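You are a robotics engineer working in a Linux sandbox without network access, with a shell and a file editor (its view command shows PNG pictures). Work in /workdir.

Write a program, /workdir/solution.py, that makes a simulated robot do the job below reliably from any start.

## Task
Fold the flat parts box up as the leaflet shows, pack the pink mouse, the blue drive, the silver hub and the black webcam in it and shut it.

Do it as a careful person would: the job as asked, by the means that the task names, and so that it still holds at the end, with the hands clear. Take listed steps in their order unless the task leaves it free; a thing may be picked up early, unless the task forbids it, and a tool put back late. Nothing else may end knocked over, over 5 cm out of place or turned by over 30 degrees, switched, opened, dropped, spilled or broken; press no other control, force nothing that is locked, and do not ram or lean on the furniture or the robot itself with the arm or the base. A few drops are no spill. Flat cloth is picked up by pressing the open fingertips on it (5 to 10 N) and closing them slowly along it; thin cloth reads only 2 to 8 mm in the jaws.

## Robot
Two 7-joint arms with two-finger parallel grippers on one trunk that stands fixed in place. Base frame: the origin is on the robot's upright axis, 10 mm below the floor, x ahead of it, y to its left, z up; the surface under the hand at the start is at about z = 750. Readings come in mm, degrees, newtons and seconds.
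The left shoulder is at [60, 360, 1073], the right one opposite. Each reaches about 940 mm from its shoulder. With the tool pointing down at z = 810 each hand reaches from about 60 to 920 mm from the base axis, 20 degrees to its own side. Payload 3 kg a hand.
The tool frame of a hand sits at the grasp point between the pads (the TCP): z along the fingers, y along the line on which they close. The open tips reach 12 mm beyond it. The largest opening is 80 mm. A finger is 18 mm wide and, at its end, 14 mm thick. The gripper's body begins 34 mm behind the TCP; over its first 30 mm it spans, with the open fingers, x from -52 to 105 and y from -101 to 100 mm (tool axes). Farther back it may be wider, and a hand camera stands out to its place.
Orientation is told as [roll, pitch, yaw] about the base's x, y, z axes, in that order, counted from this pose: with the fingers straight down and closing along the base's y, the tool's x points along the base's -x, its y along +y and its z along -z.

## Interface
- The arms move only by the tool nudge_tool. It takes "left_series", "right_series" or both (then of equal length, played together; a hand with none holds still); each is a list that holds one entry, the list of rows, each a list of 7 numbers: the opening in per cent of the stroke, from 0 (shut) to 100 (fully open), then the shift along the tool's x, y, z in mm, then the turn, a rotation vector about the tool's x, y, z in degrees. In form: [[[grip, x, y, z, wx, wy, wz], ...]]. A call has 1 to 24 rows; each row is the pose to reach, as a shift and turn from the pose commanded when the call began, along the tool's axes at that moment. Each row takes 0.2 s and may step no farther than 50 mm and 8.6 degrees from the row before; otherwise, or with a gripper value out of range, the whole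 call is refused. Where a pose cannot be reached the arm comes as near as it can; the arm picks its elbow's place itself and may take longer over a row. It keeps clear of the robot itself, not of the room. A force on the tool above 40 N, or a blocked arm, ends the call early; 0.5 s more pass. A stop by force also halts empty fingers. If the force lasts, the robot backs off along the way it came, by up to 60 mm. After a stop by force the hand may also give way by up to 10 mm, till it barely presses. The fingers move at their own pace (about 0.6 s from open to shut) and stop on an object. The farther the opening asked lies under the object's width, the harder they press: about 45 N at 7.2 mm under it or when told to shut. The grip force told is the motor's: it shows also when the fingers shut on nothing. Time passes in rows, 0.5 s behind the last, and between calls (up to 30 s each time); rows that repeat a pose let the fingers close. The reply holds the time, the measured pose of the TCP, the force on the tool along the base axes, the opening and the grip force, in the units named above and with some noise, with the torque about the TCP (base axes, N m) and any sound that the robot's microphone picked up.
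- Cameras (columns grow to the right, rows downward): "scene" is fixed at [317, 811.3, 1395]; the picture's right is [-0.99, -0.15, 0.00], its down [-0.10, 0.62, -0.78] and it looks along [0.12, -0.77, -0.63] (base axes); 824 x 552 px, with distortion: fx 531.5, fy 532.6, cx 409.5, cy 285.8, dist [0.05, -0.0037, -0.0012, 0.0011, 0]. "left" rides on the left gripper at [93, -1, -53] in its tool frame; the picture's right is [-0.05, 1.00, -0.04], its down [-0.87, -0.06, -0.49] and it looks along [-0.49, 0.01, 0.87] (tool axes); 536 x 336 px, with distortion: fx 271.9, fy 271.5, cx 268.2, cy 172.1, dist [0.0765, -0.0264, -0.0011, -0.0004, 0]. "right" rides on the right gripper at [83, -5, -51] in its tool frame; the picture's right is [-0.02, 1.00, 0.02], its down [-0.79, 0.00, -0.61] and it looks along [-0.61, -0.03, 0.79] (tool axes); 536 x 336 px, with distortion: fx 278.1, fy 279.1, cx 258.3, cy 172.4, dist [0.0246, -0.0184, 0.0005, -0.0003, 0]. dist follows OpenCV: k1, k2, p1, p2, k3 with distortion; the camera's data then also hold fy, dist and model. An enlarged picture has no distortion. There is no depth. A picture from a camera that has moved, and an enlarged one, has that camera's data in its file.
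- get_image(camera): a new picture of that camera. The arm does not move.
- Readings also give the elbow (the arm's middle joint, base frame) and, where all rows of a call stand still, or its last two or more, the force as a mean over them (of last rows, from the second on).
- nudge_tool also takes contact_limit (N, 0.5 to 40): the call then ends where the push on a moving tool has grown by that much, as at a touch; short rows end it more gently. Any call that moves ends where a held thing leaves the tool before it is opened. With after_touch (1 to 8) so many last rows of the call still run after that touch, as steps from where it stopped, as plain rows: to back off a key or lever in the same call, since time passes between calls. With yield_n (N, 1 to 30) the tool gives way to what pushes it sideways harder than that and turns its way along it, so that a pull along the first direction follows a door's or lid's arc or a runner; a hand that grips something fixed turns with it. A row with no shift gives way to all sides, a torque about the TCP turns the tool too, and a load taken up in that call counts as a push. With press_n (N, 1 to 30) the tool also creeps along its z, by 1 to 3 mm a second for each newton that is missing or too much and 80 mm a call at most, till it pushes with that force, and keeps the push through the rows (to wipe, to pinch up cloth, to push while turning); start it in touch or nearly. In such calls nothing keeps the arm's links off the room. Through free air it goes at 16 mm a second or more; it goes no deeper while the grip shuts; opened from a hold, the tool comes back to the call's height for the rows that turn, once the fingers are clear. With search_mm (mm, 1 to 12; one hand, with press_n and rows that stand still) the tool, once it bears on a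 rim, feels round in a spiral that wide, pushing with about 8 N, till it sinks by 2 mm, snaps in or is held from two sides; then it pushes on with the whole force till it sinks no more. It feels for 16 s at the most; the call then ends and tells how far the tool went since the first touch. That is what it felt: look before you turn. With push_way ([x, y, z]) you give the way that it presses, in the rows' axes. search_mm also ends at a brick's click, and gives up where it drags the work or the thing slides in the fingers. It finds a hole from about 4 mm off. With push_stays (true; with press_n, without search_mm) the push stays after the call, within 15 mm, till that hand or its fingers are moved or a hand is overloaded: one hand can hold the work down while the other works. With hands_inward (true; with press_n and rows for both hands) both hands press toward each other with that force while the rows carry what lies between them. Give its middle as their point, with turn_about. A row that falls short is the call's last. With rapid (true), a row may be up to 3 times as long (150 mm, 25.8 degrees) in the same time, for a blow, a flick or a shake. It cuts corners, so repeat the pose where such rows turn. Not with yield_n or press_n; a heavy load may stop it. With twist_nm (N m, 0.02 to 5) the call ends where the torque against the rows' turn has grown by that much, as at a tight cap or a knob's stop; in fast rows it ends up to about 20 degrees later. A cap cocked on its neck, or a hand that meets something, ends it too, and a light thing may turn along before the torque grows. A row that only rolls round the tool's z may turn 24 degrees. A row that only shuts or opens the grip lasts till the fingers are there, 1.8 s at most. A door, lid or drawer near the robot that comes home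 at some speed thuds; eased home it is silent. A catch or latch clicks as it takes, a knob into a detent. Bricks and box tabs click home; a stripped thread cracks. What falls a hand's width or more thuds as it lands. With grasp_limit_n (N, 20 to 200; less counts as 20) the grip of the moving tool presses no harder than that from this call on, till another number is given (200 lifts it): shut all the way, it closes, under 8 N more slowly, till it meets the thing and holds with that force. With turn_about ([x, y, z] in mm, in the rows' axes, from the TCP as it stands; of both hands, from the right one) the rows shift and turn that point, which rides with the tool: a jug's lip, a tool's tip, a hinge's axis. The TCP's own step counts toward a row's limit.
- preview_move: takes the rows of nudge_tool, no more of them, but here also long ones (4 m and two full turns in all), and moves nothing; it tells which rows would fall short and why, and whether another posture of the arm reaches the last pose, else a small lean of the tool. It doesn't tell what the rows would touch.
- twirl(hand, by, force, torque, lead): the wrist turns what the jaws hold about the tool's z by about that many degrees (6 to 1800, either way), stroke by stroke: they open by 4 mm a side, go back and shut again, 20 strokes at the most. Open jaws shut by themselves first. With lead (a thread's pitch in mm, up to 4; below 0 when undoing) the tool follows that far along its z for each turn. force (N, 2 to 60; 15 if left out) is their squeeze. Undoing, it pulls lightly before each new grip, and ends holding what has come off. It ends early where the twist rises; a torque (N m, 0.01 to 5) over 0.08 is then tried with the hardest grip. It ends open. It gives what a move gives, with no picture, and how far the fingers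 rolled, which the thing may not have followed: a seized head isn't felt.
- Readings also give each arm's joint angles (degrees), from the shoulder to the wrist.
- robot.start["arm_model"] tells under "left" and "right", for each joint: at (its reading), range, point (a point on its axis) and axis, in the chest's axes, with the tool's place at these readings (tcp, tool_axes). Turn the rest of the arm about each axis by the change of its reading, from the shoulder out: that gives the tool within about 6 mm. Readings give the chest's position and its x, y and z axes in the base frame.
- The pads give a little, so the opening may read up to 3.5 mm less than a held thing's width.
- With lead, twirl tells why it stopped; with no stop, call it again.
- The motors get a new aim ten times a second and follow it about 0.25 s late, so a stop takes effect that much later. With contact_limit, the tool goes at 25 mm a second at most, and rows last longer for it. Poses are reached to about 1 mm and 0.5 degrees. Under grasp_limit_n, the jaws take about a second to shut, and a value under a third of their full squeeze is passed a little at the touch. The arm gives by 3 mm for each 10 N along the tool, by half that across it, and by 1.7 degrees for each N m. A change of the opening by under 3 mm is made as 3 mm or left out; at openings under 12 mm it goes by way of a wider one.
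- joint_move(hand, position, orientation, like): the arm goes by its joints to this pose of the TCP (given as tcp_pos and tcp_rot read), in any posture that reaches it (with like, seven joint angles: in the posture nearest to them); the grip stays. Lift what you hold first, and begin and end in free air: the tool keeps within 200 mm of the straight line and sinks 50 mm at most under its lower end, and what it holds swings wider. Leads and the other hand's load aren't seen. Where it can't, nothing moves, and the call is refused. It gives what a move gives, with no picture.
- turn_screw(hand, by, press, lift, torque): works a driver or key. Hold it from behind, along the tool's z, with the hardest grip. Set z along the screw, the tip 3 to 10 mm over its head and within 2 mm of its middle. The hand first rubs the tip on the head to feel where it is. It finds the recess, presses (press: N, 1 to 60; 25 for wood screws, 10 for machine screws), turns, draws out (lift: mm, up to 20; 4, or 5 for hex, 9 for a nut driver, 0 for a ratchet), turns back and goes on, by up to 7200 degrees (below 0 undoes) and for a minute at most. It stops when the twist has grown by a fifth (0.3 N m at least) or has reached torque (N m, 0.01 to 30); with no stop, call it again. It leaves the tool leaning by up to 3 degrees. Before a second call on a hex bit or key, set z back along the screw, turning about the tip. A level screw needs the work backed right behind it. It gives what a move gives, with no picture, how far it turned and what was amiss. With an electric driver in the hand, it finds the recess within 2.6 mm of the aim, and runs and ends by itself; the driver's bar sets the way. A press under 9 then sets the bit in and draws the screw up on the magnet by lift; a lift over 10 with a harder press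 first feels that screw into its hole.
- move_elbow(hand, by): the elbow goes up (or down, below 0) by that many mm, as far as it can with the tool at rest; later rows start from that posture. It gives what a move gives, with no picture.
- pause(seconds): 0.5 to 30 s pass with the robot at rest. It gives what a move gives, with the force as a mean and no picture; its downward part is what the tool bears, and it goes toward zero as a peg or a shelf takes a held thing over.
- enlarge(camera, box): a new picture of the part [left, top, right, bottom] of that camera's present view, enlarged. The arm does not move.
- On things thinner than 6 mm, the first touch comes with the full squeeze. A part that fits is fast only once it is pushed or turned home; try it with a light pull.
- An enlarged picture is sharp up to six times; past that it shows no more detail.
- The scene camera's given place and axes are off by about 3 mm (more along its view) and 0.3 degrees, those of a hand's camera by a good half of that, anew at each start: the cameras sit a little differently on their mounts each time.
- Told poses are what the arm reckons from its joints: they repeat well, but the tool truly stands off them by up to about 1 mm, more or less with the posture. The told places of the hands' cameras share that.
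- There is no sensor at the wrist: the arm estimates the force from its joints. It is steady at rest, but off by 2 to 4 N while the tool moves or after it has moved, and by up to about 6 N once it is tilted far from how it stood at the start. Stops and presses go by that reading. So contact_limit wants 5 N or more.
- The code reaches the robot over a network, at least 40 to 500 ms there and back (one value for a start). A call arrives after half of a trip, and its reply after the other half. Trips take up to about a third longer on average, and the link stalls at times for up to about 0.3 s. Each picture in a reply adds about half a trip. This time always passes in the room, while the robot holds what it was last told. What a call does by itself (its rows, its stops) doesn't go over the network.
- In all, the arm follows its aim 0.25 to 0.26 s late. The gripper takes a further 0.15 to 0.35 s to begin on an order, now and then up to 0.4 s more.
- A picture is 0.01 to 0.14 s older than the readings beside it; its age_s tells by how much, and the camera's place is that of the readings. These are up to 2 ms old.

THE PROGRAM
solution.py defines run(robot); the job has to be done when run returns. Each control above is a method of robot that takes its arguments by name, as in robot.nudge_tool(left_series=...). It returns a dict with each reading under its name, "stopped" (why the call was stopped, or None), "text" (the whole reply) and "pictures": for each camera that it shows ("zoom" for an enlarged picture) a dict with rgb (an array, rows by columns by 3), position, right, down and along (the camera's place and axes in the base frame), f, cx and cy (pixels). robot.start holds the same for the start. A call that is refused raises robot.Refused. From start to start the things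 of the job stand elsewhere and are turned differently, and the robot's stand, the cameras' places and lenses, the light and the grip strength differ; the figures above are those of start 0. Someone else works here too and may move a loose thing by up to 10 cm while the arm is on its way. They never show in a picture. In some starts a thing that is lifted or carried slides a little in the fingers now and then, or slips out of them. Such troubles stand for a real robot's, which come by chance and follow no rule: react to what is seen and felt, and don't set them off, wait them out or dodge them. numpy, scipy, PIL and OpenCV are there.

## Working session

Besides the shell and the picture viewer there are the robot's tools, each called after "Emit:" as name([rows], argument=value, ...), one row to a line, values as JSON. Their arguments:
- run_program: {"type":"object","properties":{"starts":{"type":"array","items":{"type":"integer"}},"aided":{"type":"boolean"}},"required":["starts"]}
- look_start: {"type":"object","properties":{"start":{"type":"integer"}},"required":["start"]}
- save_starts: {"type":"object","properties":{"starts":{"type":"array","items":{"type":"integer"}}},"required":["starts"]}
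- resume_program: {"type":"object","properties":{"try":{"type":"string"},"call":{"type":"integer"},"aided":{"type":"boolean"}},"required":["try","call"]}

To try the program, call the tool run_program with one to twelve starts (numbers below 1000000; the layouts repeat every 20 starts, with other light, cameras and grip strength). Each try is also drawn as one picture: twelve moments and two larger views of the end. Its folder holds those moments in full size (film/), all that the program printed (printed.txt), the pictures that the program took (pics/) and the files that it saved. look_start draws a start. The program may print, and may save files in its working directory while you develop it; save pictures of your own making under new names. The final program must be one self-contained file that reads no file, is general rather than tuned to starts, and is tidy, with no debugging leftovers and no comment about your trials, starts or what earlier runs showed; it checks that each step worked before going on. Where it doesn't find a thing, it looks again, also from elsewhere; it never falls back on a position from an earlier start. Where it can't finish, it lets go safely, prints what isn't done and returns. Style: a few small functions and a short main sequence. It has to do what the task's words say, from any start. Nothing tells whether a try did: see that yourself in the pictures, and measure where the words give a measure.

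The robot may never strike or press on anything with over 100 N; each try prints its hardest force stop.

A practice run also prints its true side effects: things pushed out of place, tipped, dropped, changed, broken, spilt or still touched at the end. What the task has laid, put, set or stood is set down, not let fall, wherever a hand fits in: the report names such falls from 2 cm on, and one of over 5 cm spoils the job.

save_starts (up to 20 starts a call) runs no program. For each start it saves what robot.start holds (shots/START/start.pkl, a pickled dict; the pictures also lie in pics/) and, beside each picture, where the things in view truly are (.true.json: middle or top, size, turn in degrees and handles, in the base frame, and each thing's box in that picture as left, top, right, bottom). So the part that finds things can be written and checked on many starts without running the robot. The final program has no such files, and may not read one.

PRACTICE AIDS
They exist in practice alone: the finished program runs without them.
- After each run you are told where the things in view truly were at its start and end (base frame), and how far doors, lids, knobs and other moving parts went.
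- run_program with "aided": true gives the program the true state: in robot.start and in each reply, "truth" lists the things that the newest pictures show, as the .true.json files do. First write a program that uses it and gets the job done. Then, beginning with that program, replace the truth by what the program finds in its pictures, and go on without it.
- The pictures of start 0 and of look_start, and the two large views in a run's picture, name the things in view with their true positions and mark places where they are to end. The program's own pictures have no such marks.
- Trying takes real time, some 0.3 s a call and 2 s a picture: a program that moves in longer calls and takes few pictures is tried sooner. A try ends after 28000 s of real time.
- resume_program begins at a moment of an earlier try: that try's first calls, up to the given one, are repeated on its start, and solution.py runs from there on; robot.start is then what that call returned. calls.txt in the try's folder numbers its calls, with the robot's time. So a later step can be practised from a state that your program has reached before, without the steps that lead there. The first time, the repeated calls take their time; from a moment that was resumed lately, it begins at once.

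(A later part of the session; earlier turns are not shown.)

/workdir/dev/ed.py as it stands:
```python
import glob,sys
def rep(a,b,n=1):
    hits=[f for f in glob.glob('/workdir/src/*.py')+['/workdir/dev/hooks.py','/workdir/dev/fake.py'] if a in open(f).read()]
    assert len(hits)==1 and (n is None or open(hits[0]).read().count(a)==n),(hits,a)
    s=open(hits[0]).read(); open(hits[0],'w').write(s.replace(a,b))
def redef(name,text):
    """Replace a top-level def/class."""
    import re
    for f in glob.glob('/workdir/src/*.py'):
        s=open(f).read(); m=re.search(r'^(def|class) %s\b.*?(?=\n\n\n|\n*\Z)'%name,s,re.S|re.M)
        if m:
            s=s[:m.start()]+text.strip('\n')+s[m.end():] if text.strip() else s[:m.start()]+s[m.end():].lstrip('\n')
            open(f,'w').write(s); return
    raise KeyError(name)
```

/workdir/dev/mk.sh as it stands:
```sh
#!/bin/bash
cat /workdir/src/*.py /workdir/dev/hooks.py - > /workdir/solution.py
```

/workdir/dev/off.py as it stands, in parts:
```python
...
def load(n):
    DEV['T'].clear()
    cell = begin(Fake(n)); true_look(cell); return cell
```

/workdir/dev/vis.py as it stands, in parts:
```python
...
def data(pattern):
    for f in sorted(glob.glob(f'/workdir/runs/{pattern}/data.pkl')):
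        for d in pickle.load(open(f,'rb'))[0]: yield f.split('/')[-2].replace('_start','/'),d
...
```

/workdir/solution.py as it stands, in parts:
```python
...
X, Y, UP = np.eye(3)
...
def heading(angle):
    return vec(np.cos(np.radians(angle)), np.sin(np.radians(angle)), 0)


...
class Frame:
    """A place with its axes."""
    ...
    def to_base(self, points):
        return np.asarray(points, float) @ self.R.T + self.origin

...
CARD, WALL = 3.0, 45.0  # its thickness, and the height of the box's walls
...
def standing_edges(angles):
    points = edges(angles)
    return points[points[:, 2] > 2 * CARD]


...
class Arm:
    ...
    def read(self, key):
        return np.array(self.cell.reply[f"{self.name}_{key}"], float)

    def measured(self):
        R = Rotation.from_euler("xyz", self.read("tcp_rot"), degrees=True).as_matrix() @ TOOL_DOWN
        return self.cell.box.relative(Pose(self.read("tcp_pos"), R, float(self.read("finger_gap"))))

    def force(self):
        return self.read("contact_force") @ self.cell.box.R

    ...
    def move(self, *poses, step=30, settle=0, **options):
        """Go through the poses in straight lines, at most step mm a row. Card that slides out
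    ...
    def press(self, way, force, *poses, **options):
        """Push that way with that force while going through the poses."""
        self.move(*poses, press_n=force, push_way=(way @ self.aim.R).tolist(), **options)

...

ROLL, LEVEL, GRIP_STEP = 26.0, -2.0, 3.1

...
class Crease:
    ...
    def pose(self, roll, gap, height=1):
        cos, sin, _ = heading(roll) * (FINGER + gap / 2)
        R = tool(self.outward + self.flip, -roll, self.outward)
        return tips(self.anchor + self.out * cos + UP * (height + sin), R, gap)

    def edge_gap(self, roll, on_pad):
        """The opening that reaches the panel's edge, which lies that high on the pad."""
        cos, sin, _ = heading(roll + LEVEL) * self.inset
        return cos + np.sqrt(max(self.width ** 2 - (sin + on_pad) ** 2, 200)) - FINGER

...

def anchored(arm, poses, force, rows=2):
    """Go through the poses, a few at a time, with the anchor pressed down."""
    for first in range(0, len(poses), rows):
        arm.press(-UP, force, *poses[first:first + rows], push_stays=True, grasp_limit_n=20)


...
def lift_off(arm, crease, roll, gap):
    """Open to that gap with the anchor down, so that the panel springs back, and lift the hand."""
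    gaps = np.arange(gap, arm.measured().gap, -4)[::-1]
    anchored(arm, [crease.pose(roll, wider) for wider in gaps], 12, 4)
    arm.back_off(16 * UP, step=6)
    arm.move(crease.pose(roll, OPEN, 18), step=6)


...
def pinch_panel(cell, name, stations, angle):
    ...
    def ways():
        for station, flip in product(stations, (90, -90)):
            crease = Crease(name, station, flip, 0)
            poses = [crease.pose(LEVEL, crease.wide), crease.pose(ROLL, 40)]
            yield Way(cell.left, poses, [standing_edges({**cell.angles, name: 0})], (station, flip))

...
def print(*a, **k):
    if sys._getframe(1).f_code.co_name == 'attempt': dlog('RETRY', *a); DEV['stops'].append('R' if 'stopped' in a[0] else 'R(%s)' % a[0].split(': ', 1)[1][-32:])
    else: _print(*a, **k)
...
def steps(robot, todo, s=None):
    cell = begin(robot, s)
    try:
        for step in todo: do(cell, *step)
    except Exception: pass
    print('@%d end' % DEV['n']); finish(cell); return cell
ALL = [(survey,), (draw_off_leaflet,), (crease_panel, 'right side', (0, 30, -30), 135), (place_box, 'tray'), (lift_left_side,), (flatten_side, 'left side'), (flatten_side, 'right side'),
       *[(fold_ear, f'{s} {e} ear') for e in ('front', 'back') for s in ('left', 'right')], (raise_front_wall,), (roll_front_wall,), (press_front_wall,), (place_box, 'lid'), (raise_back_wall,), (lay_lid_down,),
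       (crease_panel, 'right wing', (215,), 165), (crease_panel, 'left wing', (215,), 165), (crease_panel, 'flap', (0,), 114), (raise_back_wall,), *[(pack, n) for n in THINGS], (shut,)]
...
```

```bash
cd /workdir && dev/lg 98 9 367 380 "descend\|rise"; dev/lg 98 9 446 477 "descend\|rise\|way\|reach\|RETRY"; echo; dev/lg 98 1 459 496 "descend\|rise\|way\|reach\|RETRY"; echo; dev/lg 98 4 456 470 "descend\|rise\|way\|reach\|RETRY"
```

```text
#367 LOOK True {'rw': 1} box-2,-1,-0.5
#372 roll_edge l 102,215,2 ln2 F-2,-0,4 g71.9:1N box-2,-0,-0.5 TILT9 l=-0
#373 roll_edge l 102,215,2 ln2 F-10,-3,25 g71.9:1N box-2,-0,-0.5 TILT9
#374 roll_edge l 102,215,2 ln2 F-4,-1,25 g71.0:6N box-1,-1,-0.5 TILT9
#375 roll_edge l 102,215,2 ln2 F-2,-2,24 g67.6:6N TILT9
#376 roll_edge l 102,216,2 ln2 F3,-0,25 g66.7:13N TILT9
#377 roll_edge l 102,216,2 ln2 F3,-1,27 g66.7:13N TILT9
#378 roll_edge l 102,216,3 ln1 F0,0,24 g66.3:19N TILT9 rw=7
#379 roll_edge l 101,216,6 ln6 F0,-1,27 g66.0:17N TILT9 rw=16
#380 roll_edge l 100,215,10 ln11 F2,1,26 g64.5:20N TILT9 rw=26
#447 LOOK True {'lw': 1} 
#452 roll_edge l -101,215,2 ln2 F-4,1,10 g71.6:0N box-0,+3,-0.4 TILT11
#453 roll_edge l -101,215,2 ln2 F-6,-0,25 g71.6:0N box-0,+3,-0.4 TILT11
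#454 roll_edge l -100,215,2 ln2 F-2,1,2 g68.8:0N box-0,+3,-0.4 TILT11
   !! stopped in row 2 (left hand): 48 N 
#457 LOOK True {'lw': 1} box+1,+1,-0.0
#462 roll_edge l -101,215,2 ln2 F-3,-1,6 g71.6:0N box+2,+3,-0.0 TILT11
#463 roll_edge l -101,215,2 ln2 F-6,-4,29 g71.6:0N box+2,+3,-0.0 TILT11
#464 roll_edge l -101,215,2 ln2 F-9,-3,29 g71.0:9N box+2,+3,-0.0 TILT11
#465 roll_edge l -100,215,2 ln2 F-1,1,1 g65.7:0N box+1,+3,-0.0 TILT11
   !! stopped in row 1 (left hand): 46 N 
#468 LOOK True {'lw': 1} 
#473 roll_edge l -101,215,2 ln2 F-1,1,6 g71.9:0N box+1,+3,-0.2 TILT11
#474 roll_edge l -101,215,2 ln2 F-4,-2,26 g71.9:0N box+1,+3,-0.2 TILT11
#475 roll_edge l -101,215,2 ln2 F-10,-2,30 g71.3:9N box+1,+3,-0.2 TILT11
#476 roll_edge l -101,215,2 ln2 F0,-0,1 g65.4:0N box-0,+3,-0.2 TILT11
   !! stopped in row 2 (left hand): 42 N 

#460 LOOK True {'lw': 0} 
#465 roll_edge l -101,215,2 ln2 F-3,1,6 g71.7:0N box+1,+3,-0.1 TILT10
#466 roll_edge l -101,215,2 ln2 F-8,-0,27 g71.7:0N box+1,+3,-0.1 TILT10
#467 roll_edge l -100,215,2 ln2 F-11,1,28 g70.8:8N box+1,+3,-0.1 TILT10
#468 roll_edge l -99,215,2 ln2 F-1,2,0 g65.7:0N box+1,+2,-0.1 TILT10
   !! stopped in row 1 (left hand): 50 N 
#471 LOOK True {'lw': 1} 
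#476 roll_edge l -101,215,2 ln2 F-3,-0,9 g71.7:0N box+1,+3,+0.3 TILT11
#477 roll_edge l -101,215,1 ln2 F-7,-1,26 g71.7:0N box+1,+3,+0.3 TILT11
#478 roll_edge l -100,214,2 ln2 F-9,-3,27 g69.6:4N box-0,+3,+0.3 TILT11
#479 roll_edge l -99,215,2 ln2 F-0,0,5 g65.7:0N box+1,+2,-0.7 TILT11
   !! stopped in row 2 (left hand): 44 N 
#482 LOOK True {'lw': 1} 
#487 roll_edge l -101,215,2 ln2 F-1,-2,7 g71.4:0N box+1,+2,-0.3 TILT11
#488 roll_edge l -101,215,1 ln2 F-6,-3,26 g71.4:0N box+1,+2,-0.3 TILT11
#489 roll_edge l -101,215,2 ln2 F-9,-5,29 g69.3:4N TILT11
#490 roll_edge l -100,215,1 ln2 F-10,-2,29 g67.5:8N box+1,+3,-0.3 TILT11
#491 roll_edge l -100,215,1 ln2 F-16,-2,28 g66.9:14N box+1,+3,-0.3 TILT11
#492 roll_edge l -100,215,1 ln2 F-15,-2,25 g66.9:14N box+1,+3,-0.3 TILT11
#493 roll_edge l -99,215,4 ln1 F-7,-3,17 g66.3:19N box+1,+2,-0.3 TILT11 lw=6
#494 roll_edge l -99,215,6 ln5 F-13,-3,27 g65.7:21N box+1,+2,-0.3 TILT11 lw=14
#495 roll_edge l -98,215,9 ln11 F-16,1,32 g64.5:18N box+1,+2,-0.3 TILT11 lw=24
#496 roll_edge l -96,215,13 ln16 F-17,0,33 g62.1:19N box+1,+2,-0.3 TILT11 lw=36

#457 LOOK True {'lw': 1} box-2,+0,-0.9
#462 roll_edge l -100,216,1 ln2 F-3,2,7 g70.7:0N box-3,+2,-0.9 TILT11
#463 roll_edge l -100,215,0 ln4 F-12,-0,28 g71.4:0N box-2,+2,-0.9 TILT11
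#464 roll_edge l -100,215,0 ln4 F-14,-1,28 g68.7:2N box-3,+2,-0.9 TILT11
#465 roll_edge l -100,215,0 ln4 F-16,1,26 g68.7:10N box-3,+2,-0.9 TILT11
#466 roll_edge l -100,215,0 ln4 F-19,-1,28 g68.3:20N box-3,+2,-0.9 TILT11
#467 roll_edge l -100,215,0 ln4 F-19,-0,28 g68.3:21N box-3,+2,-0.9 TILT11
#468 roll_edge l -99,216,3 ln1 F-12,-1,24 g67.7:18N box-2,+2,-0.9 TILT11 lw=8
#469 roll_edge l -98,215,6 ln5 F-14,-0,29 g67.3:19N box-2,+2,-0.9 TILT11 lw=17
#470 roll_edge l -97,216,10 ln11 F-17,-0,31 g66.0:18N box-2,+2,-0.9 TILT11 lw=28
```

```bash
cd /workdir && export OMP_NUM_THREADS=1 && cat > /tmp/e.py <<'E'
exec(open('/workdir/dev/ed.py').read())
redef('anchored','''
def anchored(arm, crease, poses, force, rows=2):
    """Go through the poses, a few at a time, with the anchor pressed down. The box frame is eased
    sideways so that the table's friction takes a share of the pinch."""
    for first in range(0, len(poses), rows):
        arm.press(-UP, force, *poses[first:first + rows], push_stays=True, grasp_limit_n=20)
        box, excess = arm.cell.box, arm.force() * (1, 1, 0) - crease.out * force / 5
        arm.cell.box = Frame(box.to_base(excess / 12), box.yaw)
''')
redef('roll_edge','''
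def roll_edge(arm, crease, first_roll, last_roll):
    """Set the anchor down, pinch the panel's edge and roll it up. A finger that slides on the
    table under load would jam, so it is brought to a flat panel's edge beforehand."""
    if first_roll == LEVEL:
        arm.move(*[crease.pose(LEVEL, crease.wide - by, CARD) for by in (0, 7)], step=2, settle=2)
        first_force, touch, squeeze = ANCHOR_FORCE, 8, 5
    else:
        arm.move(crease.pose(first_roll, crease.wide), step=3)
        first_force, touch, squeeze = 13, 3, 3
    anchored(arm, crease, [arm.aim] * 5, first_force, 5)
    arm.aim = crease.pose(first_roll, arm.aim.gap)
    for gap in arm.aim.gap - GRIP_STEP * np.arange(1, 5):
        anchored(arm, crease, [arm.aim._replace(gap=gap), crease.pose(first_roll, gap)], first_force)
        if arm.read("grip_force") > touch:
            break
    anchored(arm, crease, [arm.aim] * 3, ANCHOR_FORCE, 3)
    on_pad = max(0, crease.edge_height - CARD - (crease.wide + 9) * heading(first_roll)[1])
    offset = arm.measured().gap - crease.edge_gap(first_roll, on_pad)
    poses, aim = [], arm.aim.gap
    for roll in np.arange(last_roll, first_roll + 1, -2.5)[::-1]:
        gap = crease.edge_gap(roll, on_pad) + offset
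        aim -= GRIP_STEP * max(0, np.ceil((aim - gap + squeeze) / GRIP_STEP))
        poses.append(crease.pose(roll, gap)._replace(gap=aim))
    anchored(arm, crease, poses, ANCHOR_FORCE)
''')
rep('''    arm.aim = crease.pose(first_roll, arm.aim.gap)
    for gap in arm.aim.gap - GRIP_STEP * np.arange(1, 5):
        anchored(arm, crease, [arm.aim._replace(gap=gap), crease.pose(first_roll, gap)], first_force)
''','''    arm.aim = crease.pose(first_roll, arm.aim.gap)
    for gap in arm.aim.gap - GRIP_STEP * np.arange(1, 5):
        anchored(arm, crease, [crease.pose(first_roll, gap + 2)._replace(gap=gap)] * 2, first_force)
''')
rep("ROLL, LEVEL, GRIP_STEP = 26.0, -2.0, 3.1","ROLL, LEVEL, GRIP_STEP, ANCHOR_FORCE = 26.0, -2.0, 3.1, 25.0")
rep("anchored(arm, [crease","anchored(arm, crease, [crease",2)
rep("[standing_edges({**cell.angles, name: 0})], (station, flip))",'[standing_edges({**cell.angles, name: 0, "back wall": 0})], (station, flip))')
E
python3 /tmp/e.py; cat > dev/st <<'E'
#!/usr/bin/env python3
"""st run start call: the saved state as a literal"""
import sys,pickle,json
r,s,n=sys.argv[1:4]; d=pickle.load(open(f'/workdir/runs/{int(r):03d}_start{s}/data.pkl','rb'))[1][int(n)]
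print(repr(json.loads(json.dumps(d))))
E
chmod +x dev/st; dev/mk.sh <<E
def run(robot): steps(robot, ALL[18:], $(dev/st 98 9 445))
E
tail -1 solution.py | cut -c1-200; sed -n 444,447p runs/098_start9/calls.txt | cut -c1-100
```

```text
def run(robot): steps(robot, ALL[18:], {'table': [[282.46696003757313, 260.78265471430046, 731.0000182770406], 3.0000000000000004], 'box': [[434.20939776448205, 316.8791173415848, 731.0000182770406], 
444 851.4 s joint_move
445 851.7 s get_image
446 857.0 s joint_move
447 857.4 s get_image
```

Emit:
resume_program(try="098_start9", call=445, aided=true)

```text
start 9: the program crashed; ended at 852 s after 0 calls; force stops 0; side effects: none; picture: runs/099_start9/film.png
truly, at the start (base frame, mm): flat parts box middle [434.0, 261.0, 733.0], turned 21.0 degrees; pink mouse middle [483.0, -56.0, 747.0], turned 158.0 degrees; flat parts box inside top [434.0, 263.0, 734.0], turned 21.0 degrees; blue drive middle [576.0, -207.0, 739.0], turned -40.0 degrees; silver hub middle [363.0, -105.0, 740.0], turned 102.0 degrees; black webcam middle [345.0, 20.0, 745.0], turned 89.0 degrees; flat parts box right side middle [550.0, 306.0, 733.0], turned to 0.0 degrees (shut 90.0, open 0.0); flat parts box right front ear middle [588.0, 206.0, 733.0], turned to -0.0 degrees (shut 90.0, open 0.0); flat parts box right back ear middle [513.0, 402.0, 733.0], turned to 0.0 degrees (shut 90.0, open 0.0); flat parts box front wall middle [471.0, 164.0, 733.0], turned to -0.0 degrees (shut 90.0, open 0.0); flat parts box back wall middle [397.0, 359.0, 733.0], turned to -0.0 degrees (shut 90.0, open 0.0); flat parts box wall top middle [481.0, 140.0, 733.0], turned to -0.0 degrees (shut 90.0, open 0.0); flat parts box inner wall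 middle [490.0, 116.0, 733.0], turned to 0.0 degrees (shut 90.0, open 0.0); flat parts box left side middle [318.0, 217.0, 733.0], turned to 0.0 degrees (shut 90.0, open 0.0); box leaflet middle [775.0, 163.0, 864.0], turned -82.0 degrees; flat parts box right lid wing middle [468.0, 495.0, 733.0], turned to 0.0 degrees (shut 90.0, open 0.0)
truly, at the end (base frame, mm): flat parts box middle [433.0, 316.0, 733.0], turned -7.0 degrees; pink mouse middle [483.0, -56.0, 747.0], turned 158.0 degrees; flat parts box inside top [433.0, 318.0, 734.0], turned -7.0 degrees; blue drive middle [576.0, -207.0, 739.0], turned -40.0 degrees; silver hub middle [363.0, -105.0, 740.0], turned 102.0 degrees; black webcam middle [345.0, 20.0, 745.0], turned 89.0 degrees; flat parts box right lid wing middle [552.0, 504.0, 772.0], turned to 92.9 degrees (shut 90.0, open 0.0); flat parts box lid middle [457.0, 516.0, 754.0], turned to -1.0 degrees (shut 90.0, open 0.0); flat parts box lid flap middle [468.0, 609.0, 770.0], turned to 1.0 degrees (shut 90.0, open 0.0); flat parts box right back ear middle [517.0, 385.0, 755.0], turned to 90.1 degrees (shut 90.0, open 0.0); flat parts box back wall middle [445.0, 419.0, 737.0], turned to 10.8 degrees (shut 90.0, open 0.0); flat parts box right side middle [533.0, 304.0, 755.0], turned to 90.3 degrees (shut 90.0, open 0.0); flat parts box left lid wing middle [344.0, 533.0, 755.0], turned to 0.8 degrees (shut 90.0, open 0.0); flat parts box left back ear middle [367.0, 405.0, 755.0], turned to 85.9 degrees (shut 90.0, open 0.0); flat parts box right front ear middle [495.0, 230.0, 755.0], turned to 89.6 degrees (shut 90.0, open 0.0); flat parts box left side middle [332.0, 329.0, 755.0], turned to 90.3 degrees (shut 90.0, open 0.0)
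truly, parts that move: flat parts box right side turns from 90 (shut) to 0 (open) degrees: 0 at the start, 0 to 162.9 on the way, 90.3 at the end; flat parts box right front ear turns from 90 (shut) to 0 (open) degrees: -0 at the start, -78.8 to 139.7 on the way, 89.6 at the end; flat parts box right back ear turns from 90 (shut) to 0 (open) degrees: 0 at the start, -78.8 to 172 on the way, 90.1 at the end; flat parts box front wall turns from 90 (shut) to 0 (open) degrees: -0 at the start, -0.3 to 90.7 on the way, 89.4 at the end; flat parts box back wall turns from 90 (shut) to 0 (open) degrees: -0 at the start, -1.5 to 81.5 on the way, 10.8 at the end; flat parts box wall top turns from 90 (shut) to 0 (open) degrees: -0 at the start, -0 to 98.4 on the way, 87.9 at the end; flat parts box inner wall turns from 90 (shut) to 0 (open) degrees: 0 at the start, 0 to 108.8 on the way, 91.1 at the end; flat parts box left side turns from 90 (shut) to 0 (open) degrees: 0 at the start, 0 to 159.4 on the way, 90.3 at the end
, 'inner wall': {'now': 91.1}, 'left side': {'now': 90.3}, 'right wing': {'now': 92.9}, 'lid': {'now': -1.0}, 'flap': {'now': 1.0}, 'left wing': {'now': 0.8}, 'left back ear': {'now': 85.9}, 'left front ear': {'now': 89.6}}})
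                    ~~~~~^^^^^^^^^^^^^^^^^^^^^^^^^^^^^^^^^^^^^^^^^^^^^^^^^^^^^^^^^^^^^^^^^^^^^^^^^^^^^^^^^^^^^^^^^^^^^^^^^^^^^^^^^^^^^^^^^^^^^^^^^^^^^^^^^^^^^^^^^^^^^^^^^^^^^^^^^^^^^^^^^^^^^^^^^^^^^^^^^^^^^^^^^^^^^^^^^^^^^^^^^^^^^^^^^^^^^^^^^^^^^^^^^^^^^^^^^^^^^^^^^^^^^^^^^^^^^^^^^^^^^^^^^^^^^^^^^^^^^^^^^^^^^^^^^^^^^^^^^^^^^^^^^^^^^^^^^^^^^^^^^^^^^^^^^^^^^^^^^^^^^^^^^^^^^^^^^^^^^^^^^^^^^^^^^^^^^^^^^^^^^^^^^^^^^^^^^^^^^^^^^^^^^^^^^^^^^^^^^^^^^^^^^^^^^^^^^^^^^^^^^^^^^^^^^^^^^^^^^^^^^^^^^^^^^^^^^^^^^^^^^^^^^^^^^^^^^^^^^^^^^^^^^^^^^^^^^^^^^^^^^^^^^^^^^^^^^^^^^^^^^^^^^^^^^^^^^^^^^^^^^^^^^^^^^^^^^^^^^^^^^^^^^^^^^^^^^^^^^^^^^^^^^^^^^^^^^^^^^^^^^^^^^^^^^^^^^^^^^^^^^^^^^^^^^^^^^^^^^^^^^^^^^^^^^^^^^^^^^^^^^^^^^^^^^^^^^^^^^^^^^^^^^^^^^^^^^^^^^^^^^^^^^^^^^^^^^^^^^^^^^^^^^^^^^^^^^^^^^^^^^^^^^^^^^^^^^^^^^^^^^^^^^^^^^^^^^^^^^^^^^^^^^^^^^^^^^^^^^^^^^^^^^^^^^^^^^^^^^^^^^^^^^^^^^^^^^^^^^^^^^^^^^^^^^^^^^^^^^^^^^^^^^^^^^^^^^^^^^^^^^^^^^^^^^^^^^^^^^^^^^^^^^^^^^^^^^^^^^^^^^^^^^^^^^^^^^^^^^^^^^^^^^^^^^^^^^^^^^^^^^^^^^^^^^^^^^^^^^^^^^^^^^^^^^^^^^^^^^^^^^^^^^^^^^^^^^^^^^^^^^^^^^^^^^^^^^^^^^^^^^^^^^^^^^^^^^^^^^^^^^^^^^^^^^^^^^^^^^^^^^^^^^^^^^^^^^^^^^^^^^^^^^^^^^^^^^^^^^^^^^^^^^^^^^^^^^^^^^^^^^^^^^^^^^^^^^^^^^^^^^^^^^^^^^^^^^^^^^^^^^^^^^^^^^^^^^^^^^^^^^^^^^^^^^^^^^^^^^^^^^^^^^^^^^^^^^^^^^^^^^^^^^^^^^^^^^^^^^^^^^^^^^^^^^^^^^^^^^^^^^^^^^^^^^^^^^^^^^^^^^^^^^^^^^^^^^^^^^^^^^^^^^^^^^^^^^^^^^^^^^^^^^^^^^^^^^^^^^^^^^^^^^^^^^^^^^^^^^^^^^^^^^^^^^^^^^^^^^^^^^^^^^^^^^^^^^^^^^^^^^^^^^^^^^^^^^^^^^^^^^^^^^^^^^^^^^^^^^^^^^^^^^^^^^^^^^^^^^^^^^^^^^^^^^^^^^^^^^^^^^^^^^^^^^^^^^^^^^^^^^^^^^^^^^^^^^^^^^^^^^^^^^^^^^^^^^^^^^^^^^^^^^^^^^^^^^^^^^^^^^^^^^^^^^^^^^^^^^^^^^^^^^^^^^^^^^^^^^^^^^^^^^^^^^^^^^^^^^^^^^^^^^^^^^^^^^^^^^^^^^^^^^^^^^^^^^^^^^^^^^^^^^^^^^^
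  File "solution.py", line 1466, in steps
    cell = begin(robot, s)
  File "solution.py", line 1445, in begin
    cell = Cell(Spy(robot)); DEV['cell'] = cell
  File "solution.py", line 378, in __init__
    self.arms = self.left, self.right = Arm(self, "left"), Arm(self, "right")
                                                           ~~~^^^^^^^^^^^^^^^
  File "solution.py", line 211, in __init__
    self.camera = (start["pictures"][name]["position"] - hand.p) @ hand.R
                   ~~~~~~~~~~~~~~~~~^^^^^^
KeyError: 'right'
```

```bash
cd /workdir && ls src dev && wc -l src/* && cat dev/mk.sh && cat dev/hooks.py
```

```text
dev:
arm.py
chk.py
dry.py
ed.py
fake.py
geo.py
grid.py
hooks.py
layouts.pkl
leaf.py
lg
lib.py
maps.py
mk.sh
mont.py
off.py
ortho.py
poses.npy
shut_091.py
st
sum.py
trial.py
vis.py

src:
10_geometry.py
20_blank.py
30_arm.py
40_plan.py
45_sight.py
46_things.py
50_look.py
60_crease.py
62_tray.py
70_pack.py
80_shut.py
  121 src/10_geometry.py
   70 src/20_blank.py
  165 src/30_arm.py
  180 src/40_plan.py
  158 src/45_sight.py
   47 src/46_things.py
  126 src/50_look.py
  131 src/60_crease.py
  257 src/62_tray.py
   32 src/70_pack.py
   61 src/80_shut.py
 1348 total
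#!/bin/bash
cat /workdir/src/*.py /workdir/dev/hooks.py - > /workdir/solution.py


# ======== DEV HOOKS
import time, pickle, sys, base64, traceback
np.set_printoptions(precision=1, suppress=True, linewidth=200)
POSES = [[423.97, 130.31, 751.02, -8.95], [618.24, 71.6, 736.02, 11.14], [616.38, 100.02, 738.02, 20.69], [506.12, 78.28, 739.98, 25.6], [687.78, 200.65, 740.02, -8.08], [512.08, 244.99, 739.02, -12.55], [587.06, 217.77, 747.02, -11.31], [434.83, 171.62, 732.98, 5.88], [522.71, 68.17, 739.98, -1.97], [434.19, 261.43, 732.98, 20.97], [521.03, 247.81, 749.02, 30.6], [572.91, 190.04, 733.02, 10.08], [390.74, 218.93, 739.98, 2.77], [525.82, 209.43, 735.98, -0.24], [458.38, 160.1, 744.98, -7.91], [582.83, 199.81, 747.98, 55.73], [560.26, 221.81, 745.98, 35.67], [518.16, 16.38, 740.02, -22.67], [488.86, 289.36, 748.98, 3.17], [488.97, 233.15, 746.02, -5.04]]
MODEL = {'left': {'at': [11.08, 16.79, 4.71, 109.25, -1.67, 54.0, 16.64], 'range': [[-164.0, 164.0], [-99.0, 99.0], [-164.0, 164.0], [6.0, 174.0], [-164.0, 164.0], [-33.0, 179.0], [-209.0, 119.0]], 'point': [[60.0, 360.0, 0.0], [60.0, 360.0, 0.0], [149.6, 342.4, 302.5], [225.5, 320.7, 278.8], [570.5, 220.5, 119.9], [570.5, 220.5, 119.9], [654.8, 195.3, 12.9]], 'axis': [[0.0, 0.0, -1.0], [0.1922, 0.9813, 0.0], [-0.2836, 0.0555, -0.9573], [0.2688, 0.9629, -0.0237], [-0.7755, 0.231, 0.5875], [0.2854, 0.9584, -0.0001], [-0.0002, 0.0002, 1.0]], 'slides': [False, False, False, False, False, False, False], 'tcp': [654.9, 195.3, -87.1], 'tool_axes': [[-1.0, -0.001, -0.0002], [-0.001, 1.0, -0.0002], [0.0002, -0.0002, -1.0]]}, 'right': {'at': [4.9, -21.08, 5.04, 151.6, 2.4, 49.42, 8.04], 'range': [[-164.0, 164.0], [-99.0, 99.0], [-164.0, 164.0], [6.0, 174.0], [-164.0, 164.0], [-33.0, 179.0], [-209.0, 119.0]], 'point': [[60.0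, -360.0, 0.0], [60.0, -360.0, 0.0], [-53.2, -369.7, 294.9], [22.5, -355.9, 324.4], [363.9, -304.2, 137.3], [363.9, -304.2, 137.3], [451.1, -291.8, 30.3]], 'axis': [[0.0, 0.0, 1.0], [-0.0854, 0.9963, 0.0], [-0.3583, -0.0307, 0.9331], [-0.1668, 0.9855, -0.0316], [0.7521, 0.1064, -0.6504], [-0.1399, 0.9902, 0.0002], [0.0, 0.0002, -1.0]], 'slides': [False, False, False, False, False, False, False], 'tcp': [451.1, -291.8, -69.7], 'tool_axes': [[-1.0, -0.0001, 0.0], [-0.0001, 1.0, 0.0002], [0.0, 0.0002, -1.0]]}}
DEV = {'T': {}, 'fresh': set(), 'n': 0, 'log': [], 'data': [], 'shown': {}, 'stops': [], 'states': {}, 'cheat': True, 'peak': {}, 'errs': []}
def short(n): return ''.join(w[0] for w in n.split())
def dlog(*a): DEV['log'].append(' '.join(map(str, a)))
class Spy:
    def __init__(s, robot):
        s.r = robot; s.Refused = robot.Refused; s.start = dict(robot.start); s.note(robot.start)
        if 'arm_model' not in s.start or 'left' not in s.start['pictures']:
            s.start = s.pause(seconds=0.5); s.start['arm_model'] = MODEL
            s.start['pictures'] = {c: s.get_image(camera=c)['pictures'][c] for c in ('left', 'right', 'scene')}
    def note(s, r):
        if r.get('truth'): DEV['fresh'] = set()
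        for t in r.get('truth') or []:
            n = t['name'].replace('flat parts box ', '').replace('lid wing', 'wing').replace('lid flap', 'flap'); DEV['T'][n] = t; DEV['fresh'].add(n)
            if 'now' in t: DEV['peak'][n] = max(DEV['peak'].get(n, 0), t['now'])
        return r
    def __getattr__(s, k):
        def call(**kw):
            DEV['n'] += 1
            r = DEV['last'] = s.note(getattr(s.r, k)(**kw))
            cell = DEV.get('cell')
            if cell and k in ('nudge_tool', 'joint_move'):
                f = sys._getframe(1)
                while f.f_code.co_name in ('move', 'press', 'grip', 'back_off', 'anchored', 'jump', 'travel'): f = f.f_back
                arm = cell.left if 'left_series' in kw or kw.get('hand') == 'left' else cell.right
                cell.reply = r; m = arm.measured()
                dlog('#%d' % DEV['n'], f.f_code.co_name[:9], arm.name[0], '%.0f,%.0f,%.0f' % tuple(tip_of(m)), 'ln%.0f' % np.degrees(np.arccos(min(1, -m.R[2, 2]))), 'F%.0f,%.0f,%.0f' % tuple(arm.force()), 'g%.1f:%.0fN' % (m.gap, arm.read('grip_force')), state())
                for l in r['text'].split('\n'):
                    if l.startswith(('sound', 'stopped')) or 'out of reach' in l:
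                        l = l.replace('the force on the tool passed its limit at ', '').split('(the readings')[0].split('; the comm')[0][:110]; dlog('   !!', l)
                        if 'left the tool' not in l: DEV['stops'].append('#%d %s %s' % (DEV['n'], f.f_code.co_name[:9], l.split('): ')[-1][:40]))
            return r
        return call
def state(all=False):
    T = DEV['T']; b = T.get('flat parts box')
    if not b: return ''
    B = DEV['cell'].box; d = B.to_local(b['centre']); a = (b['yaw'] - B.yaw + 180) % 360 - 180; out = []
    if norm(d[:2]) > 1.5 or abs(a) > 0.7: out.append(f"box{d[0]:+.0f},{d[1]:+.0f},{a:+.1f}")
    if b['tilt']: out.append(f"TILT{b['tilt']}")
    for n, t in sorted(T.items()):
        if 'now' in t and (all and abs(t['now']) > 2 or abs(t['now'] - DEV['shown'].get(n, 0)) > 1.5): out.append(f"{short(n)}={t['now']:.0f}"); DEV['shown'][n] = t['now']
    return ' '.join(out)
def true_box():
    b = DEV['T']['flat parts box']; return Frame((*b['centre'][:2], DEV['cell'].box.origin[2]), b['yaw'])
def true_angles(): return {n: t['now'] for n, t in DEV['T'].items() if 'now' in t}
_view_init = View.__init__
def view_init(self, arm):
    _view_init(self, arm); c = arm.cell; pic = dict(DEV['last']['pictures'][arm.name]); pic['rgb'] = cv2.imencode('.png', pic['rgb'])[1]
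    f = sys._getframe(1); tag = f.f_code.co_name, DEV.get('step'), f.f_locals.get('loose') or f.f_locals.get('name')
    DEV['data'].append(dict(n=DEV['n'], tag=tag, arm=arm.name, pic=pic, reply={k: v for k, v in c.reply.items() if k not in ('pictures', 'truth', 'text')}, state=dump(c), T=dict(DEV['T']), fresh=set(DEV['fresh'])))
View.__init__ = view_init
_look = look
def look(cell, arm, *loose):
    if DEV['cheat'] and DEV['T']: cell.angles.update({n: a for n, a in true_angles().items() if n in loose or n == 'back wall'})
    out = _look(cell, arm, *loose)
    if DEV['T']:
        t = true_box(); e = norm(t.to_base(arm.aim.p * (1, 1, 0)) - cell.box.to_base(arm.aim.p * (1, 1, 0))); A = true_angles()
        DEV['errs'].append('%.0f' % e + ('' if out else '!') + ''.join('%s%+.0f' % (short(n), cell.angles[n] - A[n]) for n in loose if abs(cell.angles[n] - A.get(n, 0)) > 4) + (':%.0f' % A.get(loose[0], -1) if 'crease' in DEV['step'] else ''))
    dlog('#%d' % DEV['n'], 'LOOK', out, {short(n): round(float(cell.angles[n])) for n in loose}, state()); return out
_print = print
def print(*a, **k):
    if sys._getframe(1).f_code.co_name == 'attempt': dlog('RETRY', *a); DEV['stops'].append('R' if 'stopped' in a[0] else 'R(%s)' % a[0].split(': ', 1)[1][-32:])
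    else: _print(*a, **k)
_reach = reach
def reach(cell, ways, alone=True, touching=None, helper=()):
    try:
        way = _reach(cell, ways, alone, touching, helper); dlog('   way', [w is way for w in ways].index(True), 'of', len(ways)); return way
    except Trouble as e:
        if 'room' in str(e): why(cell, ways[:6], alone, touching)
        raise
def why(cell, ways, alone=True, touching=None):
    things = cell.box.to_local(thing_points(cell, but=touching)); none = np.zeros((0, 3))
    for way in ways:
        arm, poses = way[:2]; o = cell.other(arm); others = o.solve([parking(cell, o)])[0]
        h = hovering(cell, poses[0]); path = [upright(h) if alone else h, h] + poses; out = []; cards = way.card or [standing_edges(cell.angles)]
        for sw in SWIVELS[:3]:
            q, sp = arm.solve(path, sw); k = np.argmin(sp); low, high = arm.model['range'].T
            r0, r1 = room(cell, arm, q, others), room(cell, arm, q, others if alone else o.joints())
            c = np.array(list(map(arm.clearance, poses, q[2:], cycle(cards), cycle([none])))); t = min(map(arm.clearance, poses, q[2:], cycle([none]), cycle([things])))
            out.append('j%d@%d:%.0f rm@%d:%.0f ot@%d:%.0f cd@%d:%.0f' % (1 + np.argmin(np.minimum(q[k] - np.maximum(low, (-180, -180, -180, 35, -180, -180, -360)), high - q[k])), k, sp[k], r0.argmin(), r0.min(), r1.argmin(), r1.min(), c.argmin() + 2, min(c.min(), 99)))
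        dlog('  why', arm.name[0], ' | '.join(out), 'dq%.0f th%.0f' % (np.abs(np.diff(q, axis=0)).max(), min(t, 99)))
def dump(c):
    fr = lambda f: f and (f.origin.tolist(), float(f.yaw))
    return dict(table=fr(c.table), box=fr(c.box), leaflet=fr(c.leaflet), angles={k: float(v) for k, v in c.angles.items()}, things={k: fr(f) for k, f in c.things.items()}, arms=[(a.mount.tolist(), None if a.white is None else a.white.tolist(), float(a.commanded.gap)) for a in c.arms])
def restore(c, s):
    c.box, c.leaflet, c.angles, c.things = Frame(*s['box']), s['leaflet'] and Frame(*s['leaflet']), dict(s['angles']), {k: Frame(*f) for k, f in s['things'].items()}
    c.table = s.get('table') and Frame(*s['table'])
    for a, (m, w, g) in zip(c.arms, s['arms']): a.mount, a.white, a.commanded = np.array(m), w and np.array(w), a.commanded._replace(gap=g)
def begin(robot, s=None):
    if s: DEV['n'] = s['n']; DEV['T'].update(s.get('T', {}))
    cell = Cell(Spy(robot)); DEV['cell'] = cell
    if s: restore(cell, s)
    return cell
def snap(cell, at=(0, -40, 30), half=190):
    c = cell.robot.start['pictures']['scene']; d = cell.box.to_base(at) - c['position']; z = d @ c['along']
    u, v, h = c['cx'] + c['f'] * (d @ c['right']) / z, c['cy'] + c['f'] * (d @ c['down']) / z, c['f'] * half / z
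    H, W = c['rgb'].shape[:2]
    cell.robot.enlarge(camera='scene', box=[int(max(0, u - h)), int(max(0, v - .7 * h)), int(min(W - 1, u + h)), int(min(H - 1, v + .7 * h))])
def do(cell, step, *a):
    name = DEV['step'] = step.__name__[:12] + ''.join(' ' + short(x) for x in a[:1]); dlog('=====', name); n0 = DEV['n']; before = true_angles()
    DEV['states'][n0] = dict(dump(cell), n=n0, T={k: {'now': v} for k, v in before.items()})
    try: step(cell, *a); res = ''
    except BaseException as e:
        res = 'FAIL ' + (str(e)[:70] if isinstance(e, Trouble) else traceback.format_exc()[-500:]); dlog(res); raise
    finally:
        A = true_angles()
        print(f'@{n0}', name, *[f"{short(n)}={v:.0f}" for n, v in sorted(A.items()) if abs(v - before.get(n, 0)) > 3], 'e' + ','.join(DEV['errs']) if DEV['errs'] else '', *DEV['stops'], res); DEV['stops'] = []; DEV['errs'] = []
def finish(cell):
    DEV['states'][DEV['n']] = dict(dump(cell), n=DEV['n'], T={k: {'now': v} for k, v in true_angles().items()})
    open('log.txt', 'w').write('\n'.join(DEV['log']) + '\n'); pickle.dump((DEV['data'], DEV['states']), open('data.pkl', 'wb'))
def steps(robot, todo, s=None):
    cell = begin(robot, s)
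    try:
        for step in todo: do(cell, *step)
    except Exception: pass
    print('@%d end' % DEV['n']); finish(cell); return cell
ALL = [(survey,), (draw_off_leaflet,), (crease_panel, 'right side', (0, 30, -30), 135), (place_box, 'tray'), (lift_left_side,), (flatten_side, 'left side'), (flatten_side, 'right side'),
       *[(fold_ear, f'{s} {e} ear') for e in ('front', 'back') for s in ('left', 'right')], (raise_front_wall,), (roll_front_wall,), (press_front_wall,), (place_box, 'lid'), (raise_back_wall,), (lay_lid_down,),
       (crease_panel, 'right wing', (215,), 165), (crease_panel, 'left wing', (215,), 165), (crease_panel, 'flap', (0,), 114), (raise_back_wall,), *[(pack, n) for n in THINGS], (shut,)]
```

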